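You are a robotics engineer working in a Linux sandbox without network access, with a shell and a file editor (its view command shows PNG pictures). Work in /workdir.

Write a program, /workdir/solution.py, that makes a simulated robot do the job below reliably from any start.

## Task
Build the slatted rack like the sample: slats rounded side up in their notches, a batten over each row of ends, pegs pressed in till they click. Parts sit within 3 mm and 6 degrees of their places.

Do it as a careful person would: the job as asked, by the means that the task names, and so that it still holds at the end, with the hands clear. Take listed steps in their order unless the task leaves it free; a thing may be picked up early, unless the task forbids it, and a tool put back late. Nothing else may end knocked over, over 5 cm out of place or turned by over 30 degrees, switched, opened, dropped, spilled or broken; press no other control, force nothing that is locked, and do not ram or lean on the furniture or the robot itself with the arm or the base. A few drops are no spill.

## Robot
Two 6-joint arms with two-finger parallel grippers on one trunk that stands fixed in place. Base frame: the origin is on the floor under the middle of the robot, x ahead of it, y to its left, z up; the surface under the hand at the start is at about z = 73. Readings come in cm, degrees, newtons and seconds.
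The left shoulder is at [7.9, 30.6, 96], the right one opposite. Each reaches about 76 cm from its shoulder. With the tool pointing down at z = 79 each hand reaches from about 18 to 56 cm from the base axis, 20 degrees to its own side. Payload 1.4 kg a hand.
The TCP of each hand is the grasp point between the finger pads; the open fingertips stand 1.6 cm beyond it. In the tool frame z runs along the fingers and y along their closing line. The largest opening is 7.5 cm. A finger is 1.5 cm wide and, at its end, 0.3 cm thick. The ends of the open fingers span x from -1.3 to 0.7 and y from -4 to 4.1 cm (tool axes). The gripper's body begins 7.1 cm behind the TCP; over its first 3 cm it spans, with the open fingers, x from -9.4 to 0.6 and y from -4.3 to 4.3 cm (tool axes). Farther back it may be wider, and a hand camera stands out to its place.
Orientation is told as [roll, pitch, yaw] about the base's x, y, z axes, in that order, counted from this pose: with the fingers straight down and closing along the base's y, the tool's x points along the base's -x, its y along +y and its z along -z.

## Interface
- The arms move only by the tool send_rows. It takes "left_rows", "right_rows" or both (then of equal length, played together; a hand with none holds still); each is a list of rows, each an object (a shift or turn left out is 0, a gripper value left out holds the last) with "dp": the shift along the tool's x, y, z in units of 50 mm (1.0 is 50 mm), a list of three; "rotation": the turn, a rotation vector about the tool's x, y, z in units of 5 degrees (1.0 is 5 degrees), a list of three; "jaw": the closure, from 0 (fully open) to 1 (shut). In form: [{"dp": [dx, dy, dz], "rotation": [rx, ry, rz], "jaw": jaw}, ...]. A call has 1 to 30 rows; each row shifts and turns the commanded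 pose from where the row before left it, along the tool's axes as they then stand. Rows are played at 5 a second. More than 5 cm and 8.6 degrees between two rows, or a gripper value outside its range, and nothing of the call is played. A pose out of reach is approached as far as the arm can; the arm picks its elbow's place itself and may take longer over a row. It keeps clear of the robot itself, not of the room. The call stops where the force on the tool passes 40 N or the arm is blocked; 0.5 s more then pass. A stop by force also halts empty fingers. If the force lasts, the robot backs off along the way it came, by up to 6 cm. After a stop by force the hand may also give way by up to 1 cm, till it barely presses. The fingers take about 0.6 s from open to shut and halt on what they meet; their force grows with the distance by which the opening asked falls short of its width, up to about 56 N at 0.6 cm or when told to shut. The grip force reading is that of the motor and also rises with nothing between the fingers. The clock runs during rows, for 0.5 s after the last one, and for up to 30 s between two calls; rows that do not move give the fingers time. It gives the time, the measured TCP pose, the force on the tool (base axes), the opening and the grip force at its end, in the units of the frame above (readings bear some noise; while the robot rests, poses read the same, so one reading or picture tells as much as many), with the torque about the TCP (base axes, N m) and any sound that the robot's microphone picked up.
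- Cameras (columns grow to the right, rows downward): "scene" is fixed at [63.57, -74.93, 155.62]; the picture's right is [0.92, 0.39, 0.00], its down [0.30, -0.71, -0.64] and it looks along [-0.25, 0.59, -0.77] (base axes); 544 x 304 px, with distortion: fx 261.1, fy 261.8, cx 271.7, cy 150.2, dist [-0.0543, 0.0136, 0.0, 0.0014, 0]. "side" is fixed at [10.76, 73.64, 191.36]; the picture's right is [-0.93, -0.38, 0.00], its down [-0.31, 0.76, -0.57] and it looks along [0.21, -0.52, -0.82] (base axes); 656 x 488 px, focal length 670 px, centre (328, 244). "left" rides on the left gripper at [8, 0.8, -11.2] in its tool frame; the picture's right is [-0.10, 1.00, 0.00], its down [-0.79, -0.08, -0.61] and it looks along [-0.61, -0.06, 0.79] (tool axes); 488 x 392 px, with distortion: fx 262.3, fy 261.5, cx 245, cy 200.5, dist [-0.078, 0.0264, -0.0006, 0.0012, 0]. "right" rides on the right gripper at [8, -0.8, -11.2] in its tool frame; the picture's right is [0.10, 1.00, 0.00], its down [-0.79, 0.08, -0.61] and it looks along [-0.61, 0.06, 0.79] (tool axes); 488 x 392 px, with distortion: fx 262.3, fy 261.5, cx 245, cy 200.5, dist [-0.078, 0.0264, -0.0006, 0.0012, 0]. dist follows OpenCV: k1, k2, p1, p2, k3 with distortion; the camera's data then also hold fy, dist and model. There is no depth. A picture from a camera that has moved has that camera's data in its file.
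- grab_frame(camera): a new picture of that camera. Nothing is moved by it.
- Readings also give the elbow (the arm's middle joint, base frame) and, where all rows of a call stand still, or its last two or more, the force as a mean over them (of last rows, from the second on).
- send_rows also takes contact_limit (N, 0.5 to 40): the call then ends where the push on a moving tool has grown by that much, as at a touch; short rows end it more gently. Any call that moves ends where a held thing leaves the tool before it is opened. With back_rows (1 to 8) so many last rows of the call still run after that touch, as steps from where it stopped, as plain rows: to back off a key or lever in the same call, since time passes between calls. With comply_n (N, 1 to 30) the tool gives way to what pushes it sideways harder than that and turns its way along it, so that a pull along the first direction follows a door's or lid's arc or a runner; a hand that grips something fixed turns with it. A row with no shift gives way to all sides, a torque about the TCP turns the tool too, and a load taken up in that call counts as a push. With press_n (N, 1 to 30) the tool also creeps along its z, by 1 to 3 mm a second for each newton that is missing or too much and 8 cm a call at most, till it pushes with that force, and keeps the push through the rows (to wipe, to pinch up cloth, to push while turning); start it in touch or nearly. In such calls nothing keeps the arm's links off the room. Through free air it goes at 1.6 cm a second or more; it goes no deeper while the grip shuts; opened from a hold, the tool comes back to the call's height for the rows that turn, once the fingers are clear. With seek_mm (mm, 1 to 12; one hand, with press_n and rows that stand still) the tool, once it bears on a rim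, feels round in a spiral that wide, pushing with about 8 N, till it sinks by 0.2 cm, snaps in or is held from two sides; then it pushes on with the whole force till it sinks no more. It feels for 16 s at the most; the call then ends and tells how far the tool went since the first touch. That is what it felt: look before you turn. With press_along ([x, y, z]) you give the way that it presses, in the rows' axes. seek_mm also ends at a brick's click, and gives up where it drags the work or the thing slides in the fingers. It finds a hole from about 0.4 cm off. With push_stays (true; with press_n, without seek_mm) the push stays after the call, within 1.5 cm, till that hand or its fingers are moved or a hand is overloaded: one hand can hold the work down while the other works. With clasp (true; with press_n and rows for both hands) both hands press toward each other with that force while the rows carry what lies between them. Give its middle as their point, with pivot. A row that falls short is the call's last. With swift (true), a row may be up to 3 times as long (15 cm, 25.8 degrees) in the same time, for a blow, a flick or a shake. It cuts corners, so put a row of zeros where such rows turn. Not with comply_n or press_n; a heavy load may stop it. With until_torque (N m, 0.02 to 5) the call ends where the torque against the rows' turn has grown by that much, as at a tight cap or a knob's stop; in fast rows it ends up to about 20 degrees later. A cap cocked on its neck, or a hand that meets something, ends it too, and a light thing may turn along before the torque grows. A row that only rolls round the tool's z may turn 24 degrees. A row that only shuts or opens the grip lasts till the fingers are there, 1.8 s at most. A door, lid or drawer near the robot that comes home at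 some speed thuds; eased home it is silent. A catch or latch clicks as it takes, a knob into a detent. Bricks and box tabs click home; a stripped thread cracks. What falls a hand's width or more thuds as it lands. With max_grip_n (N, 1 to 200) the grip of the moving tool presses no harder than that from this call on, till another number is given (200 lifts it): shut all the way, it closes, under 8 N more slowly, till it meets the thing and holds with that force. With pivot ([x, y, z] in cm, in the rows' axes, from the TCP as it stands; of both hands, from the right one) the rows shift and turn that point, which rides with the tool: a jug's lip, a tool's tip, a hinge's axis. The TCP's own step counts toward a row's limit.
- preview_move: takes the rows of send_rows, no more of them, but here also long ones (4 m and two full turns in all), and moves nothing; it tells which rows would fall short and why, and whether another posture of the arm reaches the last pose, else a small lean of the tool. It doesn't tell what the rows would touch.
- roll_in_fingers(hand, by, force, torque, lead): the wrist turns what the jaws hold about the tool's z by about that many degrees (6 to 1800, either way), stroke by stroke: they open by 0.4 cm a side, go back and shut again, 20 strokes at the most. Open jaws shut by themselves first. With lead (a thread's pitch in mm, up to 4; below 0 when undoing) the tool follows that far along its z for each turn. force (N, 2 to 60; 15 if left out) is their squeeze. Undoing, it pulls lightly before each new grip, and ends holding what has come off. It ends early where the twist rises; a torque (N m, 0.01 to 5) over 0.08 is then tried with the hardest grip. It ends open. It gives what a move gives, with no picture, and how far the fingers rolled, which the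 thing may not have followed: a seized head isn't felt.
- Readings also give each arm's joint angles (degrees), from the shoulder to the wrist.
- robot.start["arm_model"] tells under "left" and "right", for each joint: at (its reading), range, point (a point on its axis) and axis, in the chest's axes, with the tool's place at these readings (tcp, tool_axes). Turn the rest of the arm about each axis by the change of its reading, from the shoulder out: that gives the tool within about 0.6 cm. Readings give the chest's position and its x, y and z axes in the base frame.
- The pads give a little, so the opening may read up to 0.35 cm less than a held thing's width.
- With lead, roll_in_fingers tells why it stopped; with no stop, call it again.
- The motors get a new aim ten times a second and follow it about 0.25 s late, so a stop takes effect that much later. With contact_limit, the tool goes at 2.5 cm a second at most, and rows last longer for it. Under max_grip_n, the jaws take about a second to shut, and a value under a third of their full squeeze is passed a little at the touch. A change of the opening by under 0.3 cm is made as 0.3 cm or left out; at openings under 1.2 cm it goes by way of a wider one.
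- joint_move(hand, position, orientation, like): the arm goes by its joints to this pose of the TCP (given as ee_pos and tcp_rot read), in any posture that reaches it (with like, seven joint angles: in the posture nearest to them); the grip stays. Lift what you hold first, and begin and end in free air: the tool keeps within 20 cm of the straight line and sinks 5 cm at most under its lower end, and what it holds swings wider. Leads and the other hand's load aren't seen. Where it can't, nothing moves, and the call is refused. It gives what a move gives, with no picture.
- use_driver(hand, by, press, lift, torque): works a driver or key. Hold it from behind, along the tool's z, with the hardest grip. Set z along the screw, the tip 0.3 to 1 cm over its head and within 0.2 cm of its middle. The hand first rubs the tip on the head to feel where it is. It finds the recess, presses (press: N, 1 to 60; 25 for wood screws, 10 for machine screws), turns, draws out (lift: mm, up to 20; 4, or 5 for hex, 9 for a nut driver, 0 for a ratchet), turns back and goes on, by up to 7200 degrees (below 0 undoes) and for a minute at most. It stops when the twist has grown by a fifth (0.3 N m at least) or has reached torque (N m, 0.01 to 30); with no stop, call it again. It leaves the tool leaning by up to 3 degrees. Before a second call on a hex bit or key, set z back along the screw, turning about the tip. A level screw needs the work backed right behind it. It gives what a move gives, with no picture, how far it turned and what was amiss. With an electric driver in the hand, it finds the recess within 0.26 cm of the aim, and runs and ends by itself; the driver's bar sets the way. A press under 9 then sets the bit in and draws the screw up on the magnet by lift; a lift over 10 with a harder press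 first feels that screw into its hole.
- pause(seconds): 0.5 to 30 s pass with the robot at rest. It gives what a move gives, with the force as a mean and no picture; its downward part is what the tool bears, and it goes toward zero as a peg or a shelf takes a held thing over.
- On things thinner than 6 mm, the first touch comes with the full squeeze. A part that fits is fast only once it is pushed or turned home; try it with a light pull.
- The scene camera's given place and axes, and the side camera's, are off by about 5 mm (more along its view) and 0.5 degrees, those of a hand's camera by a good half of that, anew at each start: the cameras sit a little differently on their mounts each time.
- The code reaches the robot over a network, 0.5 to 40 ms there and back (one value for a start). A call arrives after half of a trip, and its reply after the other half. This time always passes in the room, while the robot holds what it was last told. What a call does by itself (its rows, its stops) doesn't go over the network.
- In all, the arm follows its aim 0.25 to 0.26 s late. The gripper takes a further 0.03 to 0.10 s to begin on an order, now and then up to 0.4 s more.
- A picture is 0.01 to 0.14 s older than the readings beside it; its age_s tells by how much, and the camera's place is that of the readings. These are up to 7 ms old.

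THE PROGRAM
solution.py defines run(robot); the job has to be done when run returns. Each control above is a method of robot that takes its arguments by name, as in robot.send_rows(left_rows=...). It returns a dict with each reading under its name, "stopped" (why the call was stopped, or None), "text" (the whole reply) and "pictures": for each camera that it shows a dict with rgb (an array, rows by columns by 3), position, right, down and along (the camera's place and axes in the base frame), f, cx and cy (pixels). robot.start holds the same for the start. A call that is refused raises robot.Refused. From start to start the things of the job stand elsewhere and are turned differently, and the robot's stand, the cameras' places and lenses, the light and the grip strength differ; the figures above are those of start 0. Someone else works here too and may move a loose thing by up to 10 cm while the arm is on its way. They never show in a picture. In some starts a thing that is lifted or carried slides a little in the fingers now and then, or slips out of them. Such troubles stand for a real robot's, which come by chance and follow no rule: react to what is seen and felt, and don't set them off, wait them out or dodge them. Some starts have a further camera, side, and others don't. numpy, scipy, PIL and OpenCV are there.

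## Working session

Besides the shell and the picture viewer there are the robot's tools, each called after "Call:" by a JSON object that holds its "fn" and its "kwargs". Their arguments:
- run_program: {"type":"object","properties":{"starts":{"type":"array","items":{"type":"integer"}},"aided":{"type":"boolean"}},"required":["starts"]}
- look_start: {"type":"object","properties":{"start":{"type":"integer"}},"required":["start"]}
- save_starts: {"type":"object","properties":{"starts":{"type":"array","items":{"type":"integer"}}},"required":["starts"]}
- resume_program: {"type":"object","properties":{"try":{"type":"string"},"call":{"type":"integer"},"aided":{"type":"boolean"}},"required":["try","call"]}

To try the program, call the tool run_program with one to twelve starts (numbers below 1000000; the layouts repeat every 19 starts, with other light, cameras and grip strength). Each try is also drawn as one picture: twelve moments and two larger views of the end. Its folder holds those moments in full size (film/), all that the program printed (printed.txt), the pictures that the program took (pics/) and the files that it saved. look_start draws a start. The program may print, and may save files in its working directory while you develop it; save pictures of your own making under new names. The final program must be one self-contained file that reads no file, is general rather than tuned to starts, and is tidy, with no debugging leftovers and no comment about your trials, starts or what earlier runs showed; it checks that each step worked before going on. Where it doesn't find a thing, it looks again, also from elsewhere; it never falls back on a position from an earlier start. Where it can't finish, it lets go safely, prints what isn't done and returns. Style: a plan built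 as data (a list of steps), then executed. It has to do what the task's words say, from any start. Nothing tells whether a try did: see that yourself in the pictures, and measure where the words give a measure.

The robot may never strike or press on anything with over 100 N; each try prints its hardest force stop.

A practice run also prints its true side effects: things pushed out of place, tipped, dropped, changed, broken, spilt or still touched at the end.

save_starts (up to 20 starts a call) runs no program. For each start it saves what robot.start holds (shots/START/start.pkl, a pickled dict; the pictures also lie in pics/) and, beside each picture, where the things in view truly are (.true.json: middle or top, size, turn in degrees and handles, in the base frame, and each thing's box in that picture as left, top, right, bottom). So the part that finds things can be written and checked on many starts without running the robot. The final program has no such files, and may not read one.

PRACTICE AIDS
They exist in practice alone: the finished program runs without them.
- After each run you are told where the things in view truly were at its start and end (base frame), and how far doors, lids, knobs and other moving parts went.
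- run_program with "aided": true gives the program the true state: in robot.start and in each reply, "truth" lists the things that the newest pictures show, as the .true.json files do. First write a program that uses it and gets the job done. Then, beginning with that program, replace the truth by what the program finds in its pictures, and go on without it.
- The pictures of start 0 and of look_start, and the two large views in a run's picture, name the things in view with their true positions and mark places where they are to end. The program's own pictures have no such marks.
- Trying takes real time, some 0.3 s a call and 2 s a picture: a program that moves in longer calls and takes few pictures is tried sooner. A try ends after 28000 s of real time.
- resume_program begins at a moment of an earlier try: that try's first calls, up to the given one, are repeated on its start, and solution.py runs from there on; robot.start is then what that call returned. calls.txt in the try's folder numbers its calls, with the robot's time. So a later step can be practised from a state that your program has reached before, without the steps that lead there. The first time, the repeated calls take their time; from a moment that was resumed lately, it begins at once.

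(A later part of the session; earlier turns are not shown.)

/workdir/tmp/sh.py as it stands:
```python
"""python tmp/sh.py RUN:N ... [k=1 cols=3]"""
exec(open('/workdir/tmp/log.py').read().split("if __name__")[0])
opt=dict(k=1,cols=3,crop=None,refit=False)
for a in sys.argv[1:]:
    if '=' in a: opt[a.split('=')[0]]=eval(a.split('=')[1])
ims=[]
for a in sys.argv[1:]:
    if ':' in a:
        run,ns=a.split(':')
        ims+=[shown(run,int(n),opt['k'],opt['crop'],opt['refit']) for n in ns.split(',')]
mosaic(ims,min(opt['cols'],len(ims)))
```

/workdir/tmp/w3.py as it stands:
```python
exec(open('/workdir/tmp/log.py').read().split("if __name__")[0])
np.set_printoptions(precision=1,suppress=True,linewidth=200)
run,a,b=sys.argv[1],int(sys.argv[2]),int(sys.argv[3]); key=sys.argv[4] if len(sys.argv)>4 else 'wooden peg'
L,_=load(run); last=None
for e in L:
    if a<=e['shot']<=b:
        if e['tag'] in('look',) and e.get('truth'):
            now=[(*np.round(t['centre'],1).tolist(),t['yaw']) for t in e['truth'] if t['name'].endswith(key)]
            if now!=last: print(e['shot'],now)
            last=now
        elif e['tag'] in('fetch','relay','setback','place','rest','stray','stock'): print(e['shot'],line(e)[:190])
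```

```bash
cd /workdir && python tmp/log.py 039_start17 list 112 156 | cut -c1-200 | head -120
```

```text
112 fit frame 0.58 d[-0.2   0.35  0.03  0.02  0.41 -0.22] at [44.77  8.41 72.97]
112 fit peg 0.82 d[ 0.    0.01 -0.   -0.    0.11  0.  ] at [35.77 -8.13 82.54]
112 steer miss=[[0.21, -0.49, 1.45]]
112 send right 8 t551.0 [35.61 -8.85 81.7 ] o1.61 F[0.8, -0.1, 0.0] ["right joints allow a turn about the tool's z of: [180.0, -60.0]"]
112 reach right miss[ 0.09 -0.02 -0.  ] want[ 0.79  2.87  1.4  -5.64  0.09  1.73] lack[-0.2  -0.01  0.18 -0.18 -0.24  0.14] 
113 fit frame 0.73 d[-0.   -0.06 -0.02 -0.06  0.09  0.02] at [44.77  8.36 72.95]
113 fit peg 0.50 d[ 0.01  0.   -0.   -0.    0.09 -0.  ] at [35.66 -7.66 80.97]
113 fit peg 0.48 d[ 0.01  0.01 -0.02 -0.01  0.01 -0.03] at [35.66 -7.64 80.97]
113 fit peg 0.74 d[ 0.68  0.   -0.02 -0.01  0.01 -0.05] at [35.66 -7.64 80.99]
113 fit peg 0.53 d[-0.14  0.01  0.   -0.   -0.    0.07] at [35.67 -7.66 80.41]
113 fit peg 0.18 d[-0.05  0.01  0.01 -0.01 -0.    0.01] at [35.67 -7.67 82.42]
113 fit peg 0.24 d[-0.06  0.01 -0.   -0.   -0.   -0.06] at [35.66 -7.65 79.63]
113 fit peg 0.25 d[-0.57 -0.07  0.   -0.   -0.   -0.08] at [35.59 -7.66 83.64]
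113 fit peg 0.22 d[ 0.01 -0.02  0.   -0.    0.   -0.03] at [35.63 -7.66 78.87]
113 fit peg 0.24 d[ 0.11  0.1  -0.   -0.    0.    0.15] at [35.76 -7.66 83.67]
113 fit peg 0.15 d[0.54 0.2  0.   0.   0.   0.02] at [35.85 -7.66 77.63]
113 steer miss=[[0.08, 0.04, -0.14]]
113 send right 3 t553.2 [35.25 -8.97 81.66] o1.61 F[-1.4, 0.8, -0.4] ["right joints allow a turn about the tool's z of: [180.0, -60.0]"]
113 reach right miss[-0.27 -0.09 -0.07] want[-0.12 -0.34  0.16  0.15 -0.12  0.29] lack[ 0.26  0.11 -0.33 -0.21  0.18 -0.36] touch
113 send right 3 t554.4 [35.52 -8.9  81.67] o1.61 F[-0.9, -0.3, 0.2] ["right joints allow a turn about the tool's z of: [180.0, -60.0]"]
113 reach right miss[-0.01 -0.02 -0.05] want[ 0.26  0.11 -0.33 -0.21  0.18 -0.36] lack[-0.15 -0.04 -0.22  0.43 -0.04 -0.09] 
113 send right 6 t556.1 [35.59 -8.63 81.24] o1.61 F[-0.7, -0.4, 3.8] ["right joints allow a turn about the tool's z of: [180.0, -60.0]"]
113 reach right miss[0.07 0.25 0.57] want[-0.15  2.14  0.21 -2.17 -0.04 -0.09] lack[-0.18  0.63  0.14 -0.06  0.97  0.01] touch
113 dip at=[0.07, 0.32, 0.13] error=[0.0, 0.0]
113 send right 3 t557.2 [35.55 -8.6  81.22] o1.61 F[-0.4, 0.5, 4.1] ["right joints allow a turn about the tool's z of: [180.0, -60.0]"]
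113 send right 1 t558.0 [35.58 -8.64 81.21] o1.61 F[0.9, 0.9, 3.8] ["right joints allow a turn about the tool's z of: [180.0, -60.0]"]
113 tip force=3 at=[-0.18, -0.21, 0.1]
113 send right 20 t562.5 [35.49 -8.59 83.71] o1.61 F[1.3, 0.6, -1.6] ["right joints allow a turn about the tool's z of: [180.0, -60.0]"]
113 reach right miss[-0.08  0.05  0.  ] want[-0.16 -4.99 -1.26  6.27 -0.    0.  ] lack[ 0.08  0.02 -0.23  0.34  0.25  0.12] touch
113 send right 30 t569.3 [32.49  0.18 87.34] o1.61 F[-1.1, -2.1, -1.3] ["right joints allow a turn about the tool's z of: [100.0, -140.0]"]
113 send right 5 t570.8 [32.3   0.76 87.95] o1.61 F[-1.7, -1.9, 0.1] ["right joints allow a turn about the tool's z of: [90.0, -150.0]"]
113 reach right miss[-0.12 -0.13 -0.05] want[ 32.12  10.64 -44.17  50.75  61.65  80.79] lack[-0.1   0.12 -0.3  -0.06  0.25  0.28] 
114 fit frame 0.82 d[ 0.21 -0.28  0.02  0.12  0.18  0.04] at [44.97  8.06 73.03]
114 fit batten 0.88 d[-0.03  0.09 -0.01 -0.01  0.01  0.11] at [36.39  8.32 76.09]
114 built name=near batten score=0.88
114 fit frame 0.79 d[ 0.03 -0.01 -0.04  0.15 -0.4   0.06] at [45.    8.05 72.99]
114 fit batten 0.88 d[ 0.01 -0.05  0.01 -0.01 -0.01  0.05] at [36.45  8.3  76.  ]
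114 built name=near batten score=0.88
114 batten miss=[[0.13, -0.11, 0.03], [-0.0, -0.11, 0.06]]
114 send right 30 t579.1 [35.78 -8.65 83.51] o1.61 F[1.7, 0.7, -1.2] ["right joints allow a turn about the tool's z of: [180.0, -60.0]"]
114 send right 4 t580.4 [35.87 -9.   83.76] o1.61 F[1.5, 0.4, -0.5] ["right joints allow a turn about the tool's z of: [180.0, -60.0]"]
114 reach right miss[ 0.15 -0.03  0.16] want[-32.45 -10.69  43.48 -49.38 -60.25 -81.25] lack[ 0.27  0.29 -0.06  0.29 -0.1  -0.12] 
115 fit frame 0.66 d[-0.11  0.25  0.04  0.05  0.25 -0.28] at [44.9   8.3  73.03]
115 fit peg 1.00 d[-0.01  0.01  0.   -0.    0.03  0.  ] at [36.   -7.9  83.09]
115 steer miss=[[0.39, -0.38, 1.95]]
115 send right 9 t583.1 [35.53 -8.68 81.67] o1.61 F[-0.1, -0.9, 1.2] ["right joints allow a turn about the tool's z of: [180.0, -60.0]"]
115 reach right miss[-0.05 -0.   -0.08] want[ 0.99  3.69  1.43 -5.67  0.21  1.5 ] lack[-0.14 -0.15 -0.14  0.31  0.14 -0.16] 
116 fit frame 0.80 d[-0.13  0.01 -0.1  -0.03  0.23  0.11] at [44.77  8.33 72.93]
116 fit peg 0.96 d[-0.    0.    0.   -0.    0.03 -0.  ] at [35.61 -7.51 80.94]
116 steer miss=[[0.02, -0.02, -0.15]]
116 send right 5 t585.0 [35.58 -8.64 81.75] o1.61 F[0.9, 0.1, -0.6] ["right joints allow a turn about the tool's z of: [180.0, -60.0]"]
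116 reach right miss[0.07 0.03 0.06] want[-0.   -0.27 -0.21  0.65  0.02 -0.06] lack[-0.2   0.06  0.06  0.02 -0.03  0.22] touch
116 send right 8 t587.1 [35.56 -8.32 81.25] o1.61 F[0.2, -0.8, 3.3] ["right joints allow a turn about the tool's z of: [180.0, -60.0]"]
116 reach right miss[0.05 0.35 0.6 ] want[-0.2   2.25  0.48 -2.59 -0.03  0.22] lack[-0.    0.5   0.36 -0.22  1.24 -0.24] touch
116 dip at=[0.01, 0.43, 0.17] error=[0.0, 0.25]
116 send right 3 t588.2 [35.55 -8.35 81.23] o1.61 F[-0.9, -0.4, 2.9] ["right joints allow a turn about the tool's z of: [180.0, -60.0]"]
116 send right 1 t588.9 [35.55 -8.36 81.22] o1.61 F[-0.6, 0.1, 3.6] ["right joints allow a turn about the tool's z of: [180.0, -60.0]"]
116 tip force=3 at=[-0.13, -0.52, 0.14]
116 send right 20 t593.5 [35.58 -8.31 83.74] o1.61 F[-0.7, 0.3, -0.1] ["right joints allow a turn about the tool's z of: [180.0, -60.0]"]
116 reach right miss[0.04 0.05 0.02] want[-0.01 -4.97 -1.25  6.24 -0.    0.  ] lack[ 0.09 -0.09  0.1   0.05  0.13  0.12] touch
116 send right 30 t600.1 [32.55  0.49 87.79] o1.59 F[-1.5, -1.8, -0.7] ["right joints allow a turn about the tool's z of: [100.0, -140.0]"]
116 send right 4 t601.5 [32.35  0.88 88.08] o1.59 F[-1.7, -2.2, -0.2] ["right joints allow a turn about the tool's z of: [90.0, -150.0]"]
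116 reach right miss[-0.06  0.    0.08] want[ 31.66  10.29 -43.53  50.67  61.46  80.05] lack[-0.17 -0.1   0.35 -0.5   0.2   0.08] 
117 fit frame 0.79 d[ 0.22 -0.26  0.03  0.12  0.13  0.08] at [44.98  8.05 73.04]
117 fit batten 0.94 d[ 0.08  0.22 -0.01 -0.02  0.01  1.11] at [36.24  8.4  76.1 ]
117 built name=near batten score=0.94
117 fit frame 0.83 d[ 0.01 -0.   -0.01  0.06 -0.17  0.01] at [44.99  8.05 73.03]
117 fit batten 0.94 d[ 0.   -0.03  0.   -0.01 -0.    0.03] at [36.27  8.4  76.06]
117 built name=near batten score=0.94
117 batten miss=[[0.26, -0.03, 0.03], [-0.52, -0.04, 0.05]]
117 send right 30 t609.4 [35.82 -8.95 83.62] o1.59 F[2.0, 0.4, -0.9] ["right joints allow a turn about the tool's z of: [180.0, -60.0]"]
117 send right 4 t610.8 [35.74 -9.38 83.63] o1.59 F[1.2, 0.6, -1.3] ["right joints allow a turn about the tool's z of: [190.0, -50.0]"]
117 reach right miss[-0.09 -0.01 -0.05] want[-33.18 -10.94  43.4  -48.   -60.58 -82.49] lack[ 0.15 -0.09  0.16 -0.53  0.01  0.06] 
118 fit frame 0.63 d[-0.05  0.28 -0.    0.18  0.08 -0.19] at [44.96  8.33 73.03]
118 fit peg 0.97 d[ 0.    0.   -0.   -0.    0.03 -0.  ] at [35.89 -8.28 82.91]
118 steer miss=[[0.06, -0.39, 1.78]]
118 send right 10 t613.6 [35.81 -9.08 81.78] o1.59 F[1.3, -1.0, 0.0] ["right joints allow a turn about the tool's z of: [180.0, -60.0]"]
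118 reach right miss[ 0.07 -0.01  0.04] want[ 0.79  3.42  1.72 -6.66  0.14  1.45] lack[-0.23  0.13  0.1  -0.18 -0.26  0.15] 
119 fit frame 0.61 d[-0.19  0.03 -0.06 -0.03  0.24  0.22] at [44.77  8.37 72.97]
119 fit peg 0.95 d[-0.   -0.    0.   -0.    0.01 -0.  ] at [35.87 -7.91 81.08]
119 steer miss=[[0.16, -0.02, -0.04]]
119 send right 3 t615.2 [35.61 -9.07 81.8 ] o1.59 F[-1.0, -0.2, 0.7] ["right joints allow a turn about the tool's z of: [180.0, -60.0]"]
119 reach right miss[-0.05  0.    0.08] want[-0.13  0.04 -0.09  0.43 -0.41  0.06] lack[ 0.18  0.17  0.   -0.22  0.06 -0.13] 
120 fit frame 0.75 d[ 0.15 -0.09  0.01 -0.01 -0.05 -0.22] at [44.92  8.27 72.98]
120 fit peg 1.00 d[ 0.    0.   -0.   -0.    0.01 -0.  ] at [35.77 -7.97 81.1 ]
120 steer miss=[[-0.06, -0.02, -0.02]]
120 send right 3 t616.6 [35.68 -9.15 81.83] o1.59 F[-0.5, 0.0, 0.1] ["right joints allow a turn about the tool's z of: [180.0, -60.0]"]
120 reach right miss[-0.05 -0.01  0.1 ] want[ 0.21 -0.07  0.18 -0.47  0.13  0.24] lack[-0.16  0.2   0.15 -0.61  0.05  0.05] touch
120 send right 6 t618.4 [35.73 -9.12 80.63] o1.59 F[-0.9, -0.7, 0.3] ["right joints allow a turn about the tool's z of: [180.0, -60.0]"]
120 reach right miss[-0.    0.02 -0.05] want[-0.16  2.36  0.58 -3.2   0.05  0.05] lack[-0.21 -0.15  0.15 -0.12 -0.02 -0.22] touch
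120 dip at=[-0.03, 0.01, -0.51] error=[-0.0, -0.25]
120 send right 3 t619.5 [35.45 -9.36 80.19] o1.59 F[0.3, 0.9, 2.1] ["right joints allow a turn about the tool's z of: [180.0, -60.0]"]
120 send right 1 t620.2 [35.43 -9.34 80.18] o1.59 F[-0.6, -0.5, 3.3] ["right joints allow a turn about the tool's z of: [180.0, -60.0]"]
120 tip force=3 at=[0.09, 0.57, -0.97]
120 send right 10 t622.8 [35.46 -9.07 80.39] o1.59 F[0.4, 0.0, -1.0] ["right joints allow a turn about the tool's z of: [180.0, -60.0]"]
120 reach right miss[-0.01 -0.06 -0.05] want[ 0.13 -0.25  0.52 -1.68 -0.47  0.34] lack[-0.14  0.   -0.05  0.03 -0.19 -0.35] touch
120 send right 4 t624.1 [35.43 -8.86 80.13] o1.59 F[-2.3, -1.1, 3.4] ["right joints allow a turn about the tool's z of: [180.0, -60.0]"]
120 reach right miss[-0.04  0.15  0.4 ] want[-0.14  1.52  0.16 -1.69 -0.19 -0.35] lack[-0.21  0.65 -0.32  0.31  0.62  0.17] touch
120 send right 2 t625.0 [35.43 -8.88 80.12] o1.59 F[1.3, -1.2, 3.3] ["right joints allow a turn about the tool's z of: [180.0, -60.0]"]
120 tip force=2 at=[0.03, -0.0, -1.0]
120 send right 3 t626.2 [35.39 -8.94 79.97] o1.59 F[1.4, 0.5, 4.4] ["right joints allow a turn about the tool's z of: [180.0, -60.0]"]
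120 send right 1 t626.9 [35.36 -8.93 79.91] o1.59 F[1.3, 0.2, 4.6] ["right joints allow a turn about the tool's z of: [180.0, -60.0]"]
120 tip force=5 at=[0.1, 0.07, -1.22]
120 send right 3 t628.0 [35.34 -9.15 79.41] o1.59 F[0.3, 0.7, 6.7] ["right joints allow a turn about the tool's z of: [180.0, -60.0]"]
120 send right 2 t629.0 [35.31 -9.18 79.37] o1.59 F[0.1, -0.3, 9.2] ["right joints allow a turn about the tool's z of: [190.0, -60.0]"]
120 tip force=9 at=[0.13, 0.39, -1.78]
120 send right 3 t630.1 [35.29 -9.22 79.21] o1.59 F[-0.3, 0.4, 10.8] ["right joints allow a turn about the tool's z of: [190.0, -60.0]"]
120 send right 1 t630.8 [35.25 -9.25 79.13] o1.59 F[-0.4, 0.2, 11.9] ["right joints allow a turn about the tool's z of: [190.0, -60.0]"]
120 tip force=12 at=[0.16, 0.48, -2.02]
120 send right 2 t631.8 [35.25 -9.67 78.37] o1.61 F[0.1, 2.6, 11.9] ["right joints allow a turn about the tool's z of: [190.0, -60.0]"]
120 tip force=15 at=[0.14, 1.03, -2.81]
120 send right 3 t632.9 [35.25 -9.73 78.26] o1.61 F[-2.7, 0.9, 17.6] ["right joints allow a turn about the tool's z of: [190.0, -50.0]"]
120 send right 1 t633.6 [35.26 -9.73 78.26] o1.61 F[-2.2, -0.4, 17.5] ["right joints allow a turn about the tool's z of: [190.0, -50.0]"]
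120 tip force=18 at=[0.12, 1.1, -2.92]
120 send right 2 t634.6 [35.26 -9.76 78.21] o1.61 F[-3.9, -0.6, 22.1] ["right joints allow a turn about the tool's z of: [190.0, -50.0]"]
120 tip force=21 at=[0.1, 1.13, -2.98]
120 send right 2 t635.5 [35.26 -9.78 78.15] o1.61 F[-6.2, 0.4, 23.8] ["right joints allow a turn about the tool's z of: [190.0, -50.0]"]
120 tip force=24 at=[0.1, 1.17, -3.03]
120 send right 2 t636.4 [35.29 -9.81 78.06] o1.61 F[-4.8, -0.7, 25.8] ["right joints allow a turn about the tool's z of: [190.0, -50.0]"]
120 tip force=27 at=[0.06, 1.2, -3.12]Traceback (most recent call last):
  File "/workdir/tmp/log.py", line 39, in <module>
    if int(sys.argv[3])<=e['shot']<=int(sys.argv[4]) and (e['tag'] in sys.argv[5:] or (len(sys.argv)<6 and e['tag']!='look')): print(e['shot'],line(e))
                                                                                                                               ~~~~~^^^^^^^^^^^^^^^^^^^
BrokenPipeError: [Errno 32] Broken pipe
```

```bash
cd /workdir && python tmp/w3.py 039_start17 112 156 | cut -c1-200 | head -60
```

```text
112 [(37.0, -7.5, 81.2, -93.0), (23.3, -26.8, 73.9, 40.0), (24.0, -21.7, 73.7, 70.0), (21.2, -2.5, 73.7, -40.0)]
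113 [(36.9, -7.0, 79.6, -93.0), (23.3, -26.8, 73.9, 40.0), (24.0, -21.7, 73.7, 70.0), (21.2, -2.5, 73.7, -40.0)]
114 [(32.9, 1.1, 85.4, -159.0), (23.3, -26.8, 73.9, 40.0), (24.0, -21.7, 73.7, 70.0), (21.2, -2.5, 73.7, -40.0)]
115 [(37.2, -7.3, 81.7, -94.0), (23.3, -26.8, 73.9, 40.0), (24.0, -21.7, 73.7, 70.0), (21.2, -2.5, 73.7, -40.0)]
116 [(36.9, -6.9, 79.6, -94.0), (23.3, -26.8, 73.9, 40.0), (24.0, -21.7, 73.7, 70.0), (21.2, -2.5, 73.7, -40.0)]
117 [(33.0, 1.2, 85.5, -165.0), (23.3, -26.8, 73.9, 40.0), (24.0, -21.7, 73.7, 70.0), (21.2, -2.5, 73.7, -40.0)]
118 [(37.0, -7.6, 81.5, -97.0), (23.3, -26.8, 73.9, 40.0), (24.0, -21.7, 73.7, 70.0), (21.2, -2.5, 73.7, -40.0)]
119 [(37.1, -7.3, 79.7, -98.0), (23.3, -26.8, 73.9, 40.0), (24.0, -21.7, 73.7, 70.0), (21.2, -2.5, 73.7, -40.0)]
120 [(36.9, -7.3, 79.7, -98.0), (23.3, -26.8, 73.9, 40.0), (24.0, -21.7, 73.7, 70.0), (21.2, -2.5, 73.7, -40.0)]
120 place name=press_peg near right peg
121 [(36.8, -7.4, 76.6, -104.0), (23.3, -26.8, 73.9, 40.0), (24.0, -21.7, 73.7, 70.0), (21.2, -2.5, 73.7, -40.0)]
121 place name=set_peg near left peg
122 [(36.8, -7.4, 76.3, -104.0), (23.3, -26.8, 73.9, 40.0), (24.0, -21.7, 73.7, 70.0), (21.2, -2.5, 73.7, -40.0)]
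122 relay side=left cost=13.31 direct=None yaw=0 lean=-30 skew=0 at=[18.75, -2.12, 73.78] to=[28.0, 14.0, 73.97] heading=90.0
125 rest top=6.03 aside=[(np.float64(0.0), 0.0), (np.float64(12.5), 0.0)] at=[19.2, -2.15, 74.49]
126 [(36.8, -7.4, 76.3, -104.0), (23.3, -26.8, 73.9, 40.0), (24.0, -21.7, 73.7, 70.0), (21.3, -2.5, 77.7, -47.0)]
126 fetch side=left cost=0.46 least=0.46 along=-0.45 yaw=180 lean=-39 at=[28.03, 13.78, 74.17] lane=0
127 [(36.8, -7.4, 76.3, -104.0), (23.3, -26.8, 73.9, 40.0), (24.0, -21.7, 73.7, 70.0), (28.9, 15.8, 73.7, 36.0)]
129 rest top=7.13 aside=[(np.float64(7.5), np.float64(0.75)), (np.float64(8.4), np.float64(0.42))] at=[28.15, 13.77, 74.18]
130 [(36.8, -7.4, 76.3, -104.0), (23.3, -26.8, 73.9, 40.0), (24.0, -21.7, 73.7, 70.0), (28.8, 15.9, 77.4, 37.0)]
131 [(36.8, -7.4, 76.3, -104.0), (23.3, -26.8, 73.9, 40.0), (24.0, -21.7, 73.7, 70.0), (37.8, 25.3, 82.1, 103.0)]
132 [(36.8, -7.4, 76.3, -104.0), (23.3, -26.8, 73.9, 40.0), (24.0, -21.7, 73.7, 70.0), (37.5, 25.3, 79.7, 104.0)]
132 setback why=Setback: the peg does not go into the frame's hole
133 [(32.7, 4.9, 77.2, -106.0), (23.3, -26.8, 73.9, 40.0), (24.0, -21.7, 73.7, 70.0), (26.2, 40.6, 73.7, -27.0)]
152 stock
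152 place name=lay_batten near batten
154 setback why=Setback: the frame is not where it was
```

```bash
cd /workdir && python tmp/log.py 039_start17 list 131 133 fit steer dip tip setback batten built send 2>/dev/null | sed 's/\["left joints allow.*\]//' | cut -c1-150 | head -90
```

```text
131 fit frame 0.89 d[-0.03 -0.02 -0.19  0.01 -0.05  0.3 ] at [44.94  7.93 73.03]
131 fit peg 0.64 d[-0.03 -0.05 -0.01 -0.   -0.14 -0.02] at [36.82 24.75 83.55]
131 steer miss=[[0.21, 0.13, 2.31]]
131 send left 10 t751.6 [36.26 25.17 82.34] o1.61 F[-0.1, 0.0, 0.6] 
132 fit frame 0.85 d[-0.1  -0.17  0.   -0.03  0.07 -0.26] at [44.83  7.76 73.03]
132 fit peg 0.59 d[-0.   -0.02 -0.   -0.   -0.11 -0.01] at [36.55 24.61 81.17]
132 fit peg 0.58 d[-0.   -0.02  0.   -0.01 -0.01 -0.06] at [36.55 24.61 81.17]
132 fit peg 0.38 d[-0.09 -0.07  0.    0.   -0.01 -0.12] at [36.6  24.64 81.96]
132 fit peg 0.46 d[-0.01  0.04 -0.   -0.   -0.    0.  ] at [36.5  24.58 80.48]
132 fit peg 0.39 d[ 0.48 -0.08  0.02  0.   -0.01 -0.15] at [36.59 24.65 82.09]
132 fit peg 0.07 d[ 0.15 -0.15  0.   -0.    0.    0.07] at [36.67 24.67 79.62]
132 fit peg 0.32 d[ 0.35 -0.1   0.01  0.   -0.01 -0.07] at [36.61 24.66 82.92]
132 fit peg 0.21 d[-0.15 -0.09 -0.   -0.   -0.    0.04] at [36.62 24.64 79.22]
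132 fit peg 0.10 d[ 0.17 -0.2  -0.01  0.   -0.   -0.12] at [36.71 24.69 83.79]
132 fit peg 0.29 d[-0.3  -0.44 -0.01 -0.01  0.   -0.05] at [36.93 24.79 78.67]
132 steer miss=[[-0.03, 0.12, -0.06]]
132 send left 3 t754.0 [36.09 25.07 82.35] o1.61 F[-1.6, -0.6, 0.1] 
132 send left 5 t755.5 [36.33 25.12 82.58] o1.61 F[0.2, 0.5, -0.5] 
132 send left 5 t757.1 [36.2  25.1  82.44] o1.61 F[1.2, 1.3, 0.3] 
132 send left 5 t758.6 [36.16 25.11 81.85] o1.61 F[-1.8, 1.2, 7.4] 
132 dip at=[-0.08, 0.06, -0.0] error=[0.0, -0.0]
132 send left 3 t759.7 [35.53 25.24 81.36] o1.61 F[0.1, 0.3, 0.8] 
132 send left 1 t760.6 [35.12 25.21 81.16] o1.61 F[-1.3, -0.8, 0.9] 
132 tip force=3 at=[1.71, 0.18, -0.71]
132 send left 7 t762.5 [36.21 24.92 81.04] o1.61 F[-1.6, 0.1, 0.4] 
132 send left 4 t763.8 [36.51 25.04 81.2 ] o1.61 F[1.2, 1.5, -0.5] 
132 send left 4 t765.2 [36.45 24.9  80.79] o1.61 F[-4.1, 1.8, 7.5] 
132 send left 2 t766.1 [36.41 24.94 80.81] o1.61 F[1.0, 1.0, 4.4] 
132 tip force=2 at=[0.22, -0.07, -1.05]
132 send left 2 t767.0 [36.39 25.05 80.76] o1.61 F[1.8, 0.0, 6.8] 
132 tip force=5 at=[0.25, 0.04, -1.1]
132 send left 3 t768.2 [36.29 25.04 80.67] o1.61 F[0.3, -0.1, 9.5] 
132 send left 1 t768.9 [36.28 25.04 80.66] o1.61 F[1.2, 0.4, 11.3] 
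132 tip force=9 at=[0.38, 0.04, -1.2]
132 send left 3 t770.0 [36.32 25.   80.69] o1.61 F[-0.5, 0.2, 8.9] 
132 send left 3 t771.2 [36.42 24.99 80.81] o1.61 F[0.3, 0.0, 4.1] 
132 send left 3 t772.3 [36.43 24.92 80.85] o1.61 F[-0.6, 0.6, 0.6] 
132 tip force=0 at=[0.2, -0.09, -1.01]
132 send left 3 t773.4 [36.56 24.84 81.03] o1.61 F[-0.1, 1.0, -0.6] 
132 send left 2 t774.4 [36.78 24.86 81.18] o1.61 F[0.6, 0.6, -1.5] 
132 send left 6 t776.1 [36.81 24.84 80.82] o1.61 F[-1.4, 1.7, 6.4] 
132 send left 2 t777.0 [36.77 24.87 80.82] o1.61 F[-0.4, 0.7, 3.9] 
132 tip force=2 at=[-0.19, -0.1, -1.04]
132 send left 3 t778.2 [36.73 24.9  80.75] o1.61 F[1.0, 0.9, 6.8] 
132 send left 1 t778.9 [36.72 24.91 80.74] o1.61 F[0.1, -0.2, 4.4] 
132 tip force=5 at=[-0.11, -0.05, -1.12]
132 send left 3 t780.0 [36.58 24.98 80.34] o1.61 F[2.2, -0.6, 5.4] 
132 send left 1 t780.8 [36.57 25.03 80.32] o1.61 F[1.6, -1.1, 5.5] 
132 tip force=9 at=[0.06, 0.08, -1.54]
132 send left 3 t781.9 [36.65 25.01 80.31] o1.61 F[0.5, 0.0, 4.8] 
132 send left 3 t783.0 [36.76 24.91 80.39] o1.61 F[-0.3, -0.7, 0.9] 
132 send left 3 t784.1 [36.81 24.95 80.42] o1.61 F[-0.6, 0.0, -1.1] 
132 tip force=0 at=[-0.22, -0.0, -1.44]
132 send left 4 t785.5 [35.93 25.01 80.55] o1.61 F[2.0, -2.2, -6.3] 
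132 send left 4 t786.8 [35.96 25.06 80.57] o1.61 F[0.9, -1.6, -4.7] 
132 send left 4 t788.1 [36.03 25.09 80.67] o1.61 F[-0.3, -1.2, -5.6] 
132 send left 3 t789.3 [36.18 25.18 80.94] o1.61 F[0.6, -1.0, -5.7] 
132 send left 3 t790.4 [36.28 25.18 81.14] o1.61 F[1.5, -0.7, -5.4] 
132 send left 8 t792.6 [36.12 25.14 80.46] o1.61 F[-0.9, -0.7, 1.4] 
132 send left 3 t793.7 [36.08 25.14 80.46] o1.61 F[0.7, 0.4, 2.0] 
132 send left 1 t794.4 [36.08 25.1  80.45] o1.61 F[0.4, 0.1, 2.9] 
132 tip force=2 at=[0.62, 0.08, -1.41]
132 send left 2 t795.4 [36.   25.06 80.39] o1.61 F[2.2, 1.6, 5.0] 
132 tip force=5 at=[0.71, 0.04, -1.47]
132 send left 3 t796.5 [35.96 25.13 80.23] o1.61 F[1.9, -0.9, 6.4] 
132 send left 1 t797.2 [35.89 25.11 80.13] o1.61 F[0.4, 0.6, 6.8] 
132 tip force=9 at=[0.83, 0.11, -1.74]
132 send left 3 t798.3 [35.95 25.09 80.15] o1.61 F[-0.6, -1.1, 4.4] 
132 send left 3 t799.5 [36.02 25.05 80.23] o1.61 F[-0.2, 1.3, 1.5] 
132 send left 3 t800.6 [36.06 25.04 80.27] o1.61 F[0.3, -0.6, -1.5] 
132 tip force=0 at=[0.62, 0.02, -1.59]
132 send left 6 t802.3 [36.35 25.11 80.9 ] o1.61 F[0.1, 0.7, -6.3] 
132 send left 3 t803.5 [36.38 25.21 80.92] o1.61 F[-0.4, -1.1, -5.8] 
132 send left 3 t804.6 [36.43 25.11 80.99] o1.61 F[-1.2, 0.0, -5.1] 
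132 send left 5 t806.1 [36.5  25.23 80.98] o1.61 F[0.4, 1.5, -4.9] 
132 send left 2 t807.1 [36.53 25.13 81.05] o1.61 F[-1.2, 0.2, -5.0] 
132 send left 8 t809.2 [36.46 25.25 80.29] o1.61 F[0.0, -0.3, -0.9] 
132 send left 3 t810.5 [36.41 25.24 80.26] o1.61 F[-1.6, -0.4, 1.8] 
132 send left 1 t811.2 [36.43 25.31 80.24] o1.61 F[-0.6, 0.1, 0.6] 
132 tip force=2 at=[0.27, 0.33, -1.62]
132 send left 2 t812.1 [36.38 25.3  80.19] o1.61 F[0.4, 0.0, 3.6] 
132 tip force=5 at=[0.33, 0.33, -1.67]
132 send left 3 t813.3 [36.32 25.37 80.14] o1.61 F[-0.1, 0.1, 7.9] 
132 send left 1 t814.0 [36.31 25.36 80.13] o1.61 F[-0.2, -0.3, 7.5] 
132 tip force=9 at=[0.41, 0.4, -1.74]
132 send left 3 t815.1 [36.35 25.35 80.17] o1.61 F[-0.9, -0.7, 5.6] 
132 send left 3 t816.3 [36.43 25.27 80.26] o1.61 F[-1.0, -0.2, 0.4] 
132 send left 3 t817.4 [36.45 25.19 80.29] o1.61 F[-0.2, 0.0, -1.5] 
132 tip force=0 at=[0.24, 0.22, -1.57]
132 send left 4 t818.7 [36.29 25.05 81.06] o1.61 F[2.3, 0.3, -4.6] 
```

```bash
cd /workdir && cat tmp/w1.py | head -20; python tmp/sh.py 039_start17:122,131,132,134 k=1 cols=2
```

```text
exec(open('/workdir/tmp/log.py').read().split("if __name__")[0])
np.set_printoptions(precision=1,suppress=True,linewidth=200)
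run,a,b=sys.argv[1],int(sys.argv[2]),int(sys.argv[3])
L,_=load(run); last=None
for e in L:
    if a<=e['shot']<=b:
        if e['tag']=='send':
            tr={t['name']:t for t in (e.get('truth') or [])}
            print(e['shot'],e['side'],e['rows'],e['tool'][:3,3],'F',e['force'],[t[:90] for t in e['text'] if 'joints allow' not in t] or '')
        elif e['tag']=='look':
            print(e['shot'],'look',[(t['name'],np.round(t['centre'],1).tolist(),t.get('yaw')) for t in (e.get('truth') or []) if any(k in t['name'] for k in sys.argv[4:])])
        elif e['tag'] in('push','setback'): print(e['shot'],line(e))
```

View /workdir/tmp/a.png

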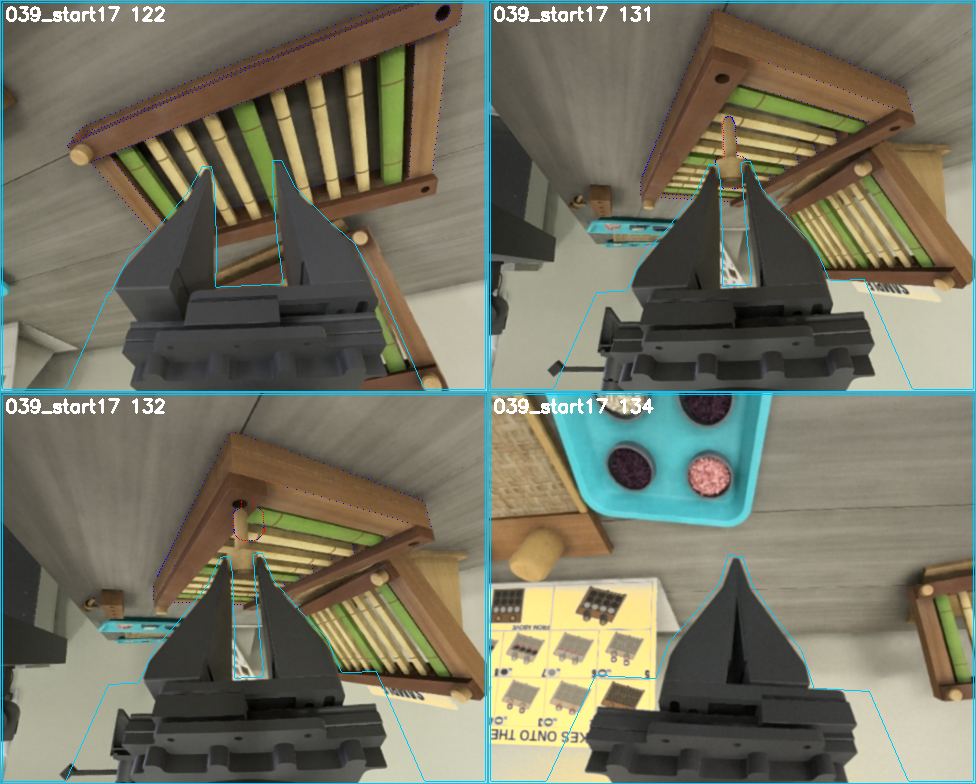

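```bash
cd /workdir && python tmp/w3.py 039_start18 118 300 2>/dev/null | grep -v "rest top" | cut -c1-170 | head -70
```

```text
118 [(26.1, -27.4, 73.9, -151.0), (89.1, -71.6, 73.8, -40.0), (42.2, -14.8, 76.4, -120.0), (25.0, -6.0, 78.0, -180.0)]
119 [(26.1, -27.4, 73.9, -151.0), (89.1, -71.6, 73.8, -40.0), (42.2, -14.8, 76.4, -120.0), (45.0, 17.3, 81.6, -111.0)]
120 [(26.1, -27.4, 73.9, -151.0), (89.1, -71.6, 73.8, -40.0), (42.2, -14.8, 76.4, -120.0), (45.1, 17.6, 79.7, -110.0)]
120 place name=lay_out_peg far left peg
120 relay side=right cost=12.01 direct=None yaw=90 lean=-10 skew=0 at=[26.83, -26.34, 73.77] to=[28.0, 14.0, 74.07] heading=-90.0
121 [(26.1, -27.4, 73.9, -151.0), (89.1, -71.6, 73.8, -40.0), (42.2, -14.8, 76.4, -120.0), (44.8, 17.7, 76.5, -111.0)]
124 [(26.4, -27.4, 78.7, 151.0), (89.1, -71.6, 73.8, -40.0), (42.2, -14.8, 76.4, -120.0), (44.8, 17.7, 76.5, -111.0)]
124 fetch side=left cost=0.0 least=0 along=-0.45 yaw=180 lean=-39 at=[27.56, 13.5, 74.6] lane=9.0
124 place name=lay_out_peg far right peg
124 relay side=right cost=1.0 direct=None yaw=180 lean=-10 skew=0 at=[45.13, -31.26, 73.94] to=[40.0, -22.0, 74.07] heading=120.0
125 [(28.4, 11.6, 73.7, -36.0), (89.1, -71.6, 73.8, -40.0), (42.2, -14.8, 76.4, -120.0), (44.8, 17.7, 76.5, -111.0)]
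126 setback why=Setback: the peg is not where it was
146 stock
146 place name=lay_out_peg far right peg
146 relay side=right cost=21.72 direct=None yaw=0 lean=30 skew=0 at=[44.12, -67.33, 74.13] to=[48.0, -26.0, 74.07] heading=90.0
148 setback why=Setback: the peg is not where it was
168 stock
168 place name=put_right rack
169 setback why=Setback: the standing peg is not where it was
189 stock
189 place name=put_right rack
190 setback why=Setback: the standing peg is not where it was
210 stock
210 place name=lay_out_peg far right peg
210 relay side=right cost=19.46 direct=None yaw=180 lean=30 skew=0 at=[46.33, -67.39, 73.88] to=[40.0, -34.0, 74.07] heading=90.0
212 setback why=Setback: the peg is not where it was
232 stock
232 place name=draw_rack_near rack
234 [(28.4, 11.6, 73.7, -36.0), (89.1, -71.6, 73.8, -40.0), (34.5, -13.5, 76.4, -122.0), (38.3, 18.9, 76.5, -112.0)]
234 place name=set_peg far right peg
235 relay side=left cost=6.05 direct=28.1 yaw=180 lean=-30 skew=0 at=[27.81, 13.01, 73.96] to=[28.0, 6.0, 74.07] heading=90.0
239 [(28.6, 11.7, 77.8, -36.0), (89.1, -71.6, 73.8, -40.0), (34.5, -13.5, 76.4, -122.0), (38.3, 18.9, 76.5, -112.0)]
239 setback why=Setback: the left arm does not reach
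240 [(28.4, 15.4, 73.7, 164.0), (89.1, -71.6, 73.8, -40.0), (34.5, -13.5, 76.4, -122.0), (38.3, 18.9, 76.5, -112.0)]
259 stock
259 place name=set_peg far right peg
260 fetch side=right cost=7.29 least=0.52 along=-0.45 yaw=0 lean=30 at=[27.6, 13.95, 73.7] lane=0
264 [(28.4, 15.5, 78.0, 163.0), (89.1, -71.6, 73.8, -40.0), (34.5, -13.5, 76.4, -122.0), (38.3, 18.9, 76.5, -112.0)]
265 [(51.5, -15.5, 81.1, -36.0), (89.1, -71.6, 73.8, -40.0), (34.5, -13.5, 76.4, -122.0), (38.3, 18.9, 76.5, -112.0)]
266 [(51.5, -15.4, 79.6, -37.0), (89.1, -71.6, 73.8, -40.0), (34.5, -13.5, 76.4, -122.0), (38.3, 18.9, 76.5, -112.0)]
266 place name=set_peg far left peg
267 [(51.6, -15.4, 76.4, -37.0), (89.1, -71.6, 73.8, -40.0), (34.6, -13.5, 76.4, -122.0), (38.3, 18.9, 76.5, -112.0)]
267 relay side=right cost=12.96 direct=None yaw=0 lean=10 skew=0 at=[36.87, -55.58, 74.08] to=[28.0, 10.0, 74.07] heading=90.0
269 setback why=Setback: the peg is not where it was
289 stock
289 place name=set_peg far left peg
290 relay side=right cost=8.35 direct=None yaw=270 lean=-10 skew=0 at=[31.57, -38.23, 74.06] to=[28.0, 6.0, 74.07] heading=90.0
293 setback why=Setback: the fingers missed the peg
```

```bash
cd /workdir && python tmp/sh.py 039_start18:125,126,147,148,169,211 k=1 cols=3
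```

```text
(no output)
```

View /workdir/tmp/a.png

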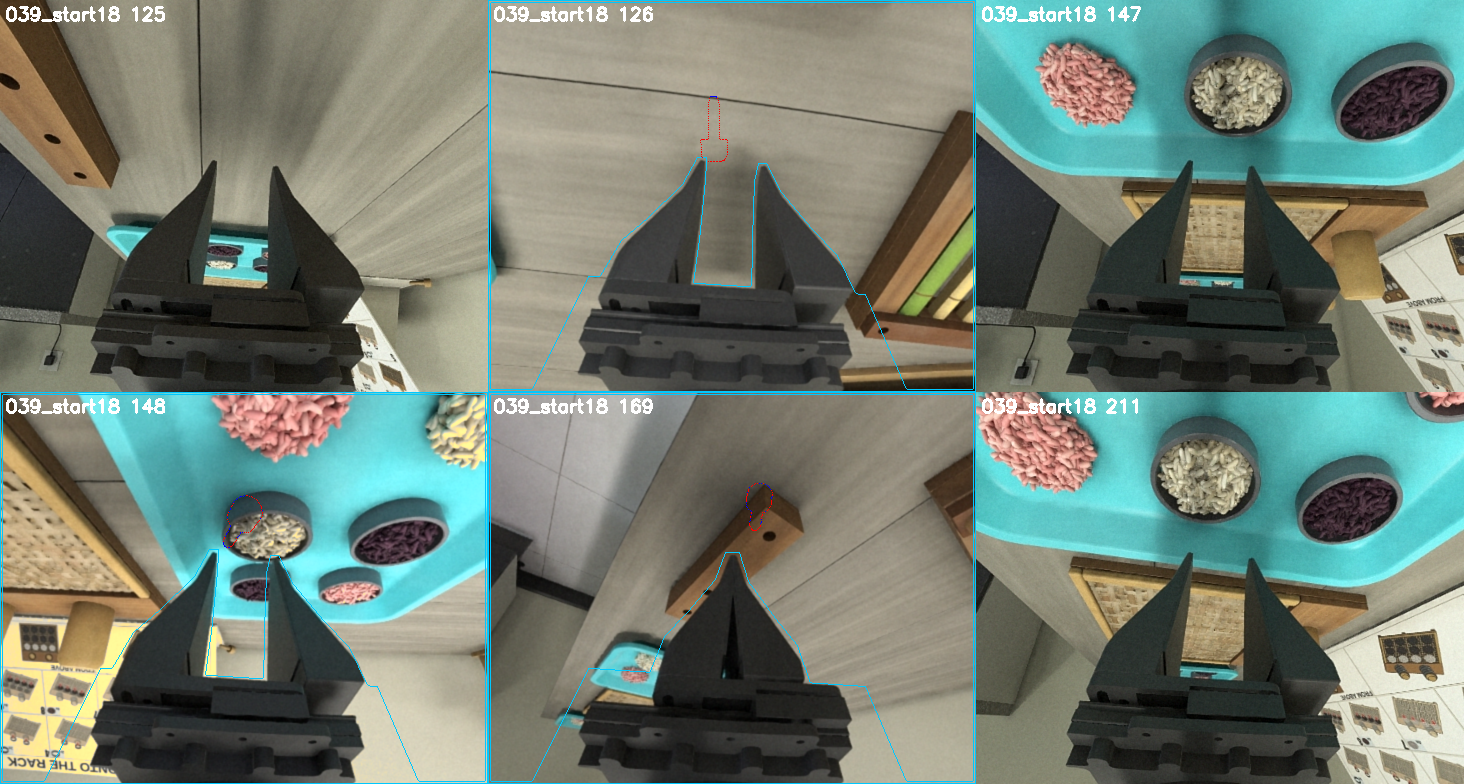

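```bash
cd /workdir && python tmp/w3.py 039_start18 0 118 2>/dev/null | grep -v "rest top" | cut -c1-170 | head -50
```

```text
1 [(26.1, -27.4, 73.9, -151.0), (44.3, -31.4, 73.9, 176.0), (31.1, -46.5, 73.7, -154.0), (25.1, -6.0, 73.5, -179.0)]
18 stock
18 place name=seat_slat slat 1 from the right
18 fetch side=right cost=1.46 least=1.46 along=-4 yaw=0 lean=22 at=[54.02, -44.21, 73.17] lane=0
25 place name=seat_slat slat 2 from the right
25 fetch side=right cost=0.0 least=0.0 along=-4 yaw=0 lean=22 at=[61.78, -31.3, 73.16] lane=0
32 place name=seat_slat slat 3 from the right
32 fetch side=right cost=0.0 least=0.0 along=-4 yaw=0 lean=22 at=[54.97, -19.87, 72.95] lane=0
39 place name=seat_slat slat 4 from the right
39 fetch side=left cost=0.0 least=0.0 along=-4 yaw=0 lean=22 at=[54.51, 23.48, 72.95] lane=0
46 place name=seat_slat slat 5 from the right
46 fetch side=left cost=2.0 least=0.0 along=-4 yaw=0 lean=22 at=[50.8, 27.75, 73.18] lane=0
53 place name=seat_slat slat 6 from the right
53 fetch side=left cost=0.0 least=0.0 along=-4 yaw=0 lean=22 at=[32.54, 28.95, 73.25] lane=0
60 place name=seat_slat slat 7 from the right
60 fetch side=left cost=0.0 least=0.0 along=-4 yaw=0 lean=22 at=[50.4, 33.24, 73.05] lane=0
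67 place name=seat_slat slat 8 from the right
67 fetch side=left cost=0.0 least=0.0 along=-4 yaw=0 lean=22 at=[56.13, 39.66, 72.92] lane=0
74 place name=seat_slat slat 9 from the right
74 relay side=right cost=7.84 direct=None yaw=0 lean=32 skew=-25 at=[37.69, -34.05, 73.07] to=[40.0, 30.0, 73.11] heading=60.0
77 [(26.1, -27.4, 73.9, -151.0), (89.1, -71.6, 73.8, -40.0), (31.1, -46.5, 73.7, -154.0), (25.1, -6.0, 73.5, -179.0)]
77 fetch side=left cost=1.46 least=1.46 along=-4 yaw=0 lean=22 at=[40.15, 30.19, 73.51] lane=0
84 place name=lay_batten far batten
84 fetch side=right cost=2.33 least=2.33 along=-10.5 yaw=0 lean=20 at=[36.16, -2.09, 73.06] lane=0
100 place name=lay_batten near batten
100 fetch side=right cost=0.8 least=0.8 along=10.5 yaw=180 lean=20 at=[30.97, 1.95, 73.16] lane=0
106 place name=set_peg near right peg
107 fetch side=right cost=0.56 least=0.56 along=-0.45 yaw=180 lean=-39 at=[31.75, -45.54, 73.92] lane=0
111 [(26.1, -27.4, 73.9, -151.0), (89.1, -71.6, 73.8, -40.0), (30.9, -46.5, 77.4, -144.0), (25.1, -6.0, 73.5, -179.0)]
112 [(26.1, -27.4, 73.9, -151.0), (89.1, -71.6, 73.8, -40.0), (42.3, -15.1, 81.8, -122.0), (25.1, -6.0, 73.5, -179.0)]
113 [(26.1, -27.4, 73.9, -151.0), (89.1, -71.6, 73.8, -40.0), (42.2, -14.9, 79.7, -123.0), (25.1, -6.0, 73.5, -179.0)]
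113 place name=set_peg near left peg
114 [(26.1, -27.4, 73.9, -151.0), (89.1, -71.6, 73.8, -40.0), (42.2, -14.8, 76.4, -120.0), (25.1, -6.0, 73.5, -179.0)]
114 fetch side=right cost=8.12 least=0.47 along=-0.45 yaw=180 lean=-30 at=[25.55, -6.5, 73.98] lane=0
118 [(26.1, -27.4, 73.9, -151.0), (89.1, -71.6, 73.8, -40.0), (42.2, -14.8, 76.4, -120.0), (25.0, -6.0, 78.0, -180.0)]
```

```bash
cd /workdir && python tmp/w1.py 039_start18 74 77 peg 2>/dev/null | sed "s/'wooden peg', //g" | cut -c1-190; python tmp/sh.py 039_start18:75,76,77 k=1 cols=3
```

```text
74 look [([26.1, -27.4, 73.9], -151.0), ([44.3, -31.4, 73.9], 176.0), ([31.1, -46.5, 73.7], -154.0), ([25.1, -6.0, 73.5], -179.0)]
74 left 17 [29.2 36.1 99.1] F [1.4, 0.5, 0.3] 
74 right 15 [ 37.1 -42.1  79.2] F [-0.1, 0.2, 1.8] 
75 look [([26.1, -27.4, 73.9], -151.0), ([44.3, -31.4, 73.9], 176.0), ([31.1, -46.5, 73.7], -154.0), ([25.1, -6.0, 73.5], -179.0)]
75 right 2 [ 37.3 -42.3  77.3] F [-1.4, 0.5, 0.5] 
76 look [([26.1, -27.4, 73.9], -151.0), ([44.3, -31.4, 73.9], 176.0), ([31.1, -46.5, 73.7], -154.0), ([25.1, -6.0, 73.5], -179.0)]
76 right 8 [ 37.4 -42.1  75.4] F [0.0, -0.4, 0.8] 
76 right 4 [ 37.3 -42.3  75. ] F [-1.6, 2.1, 1.2] 
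76 right 3 [ 37.4 -42.3  75. ] F [-1.1, 2.0, 2.0] 
76 right 3 [ 37.5 -42.4  75. ] F [-0.8, 0.1, 2.5] 
76 right 3 [ 37.5 -42.4  75. ] F [-2.2, 2.5, 2.4] 
76 right 3 [ 37.5 -42.4  75. ] F [-1.9, 2.1, 1.7] 
76 right 3 [ 37.6 -42.5  75. ] F [-1.4, 0.9, 1.7] 
76 right 3 [ 37.6 -42.5  75. ] F [-0.4, 1.4, 1.7] 
76 right 3 [ 37.6 -42.5  75. ] F [-0.9, 1.9, 0.7] 
76 right 3 [ 37.6 -42.5  75. ] F [-0.5, 0.2, 2.2] 
76 right 8 [ 37.2 -42.2  79.3] F [0.1, 0.3, -2.0] 
77 look [([26.1, -27.4, 73.9], -151.0), ([89.1, -71.6, 73.8], -40.0), ([31.1, -46.5, 73.7], -154.0), ([25.1, -6.0, 73.5], -179.0)]
77 right 30 [ 51.5 -17.5  84.7] F [-2.8, -0.6, -0.8] 
77 right 30 [36.3 21.9 79.4] F [-2.5, -5.5, 0.0] 
77 right 3 [36.  22.7 79.6] F [0.9, 3.3, -0.4] 
77 right 7 [35.7 22.7 76. ] F [-0.6, -0.9, 0.6] 
77 right 6 [35.9 22.7 75.2] F [-0.4, -0.2, 0.5] 
77 right 3 [35.9 22.6 75.2] F [0.7, 0.2, 1.5] 
77 right 9 [35.8 22.6 79.2] F [-0.2, -1.0, -0.9] 
77 right 30 [ 29.3 -35.8  99.2] F [1.4, -0.2, 0.9] 
77 right 1 [ 29.1 -35.8  99.1] F [1.4, -0.4, 1.3] 
77 left 13 [37.9 26.3 79.8] F [0.3, 0.8, 1.3] 
```

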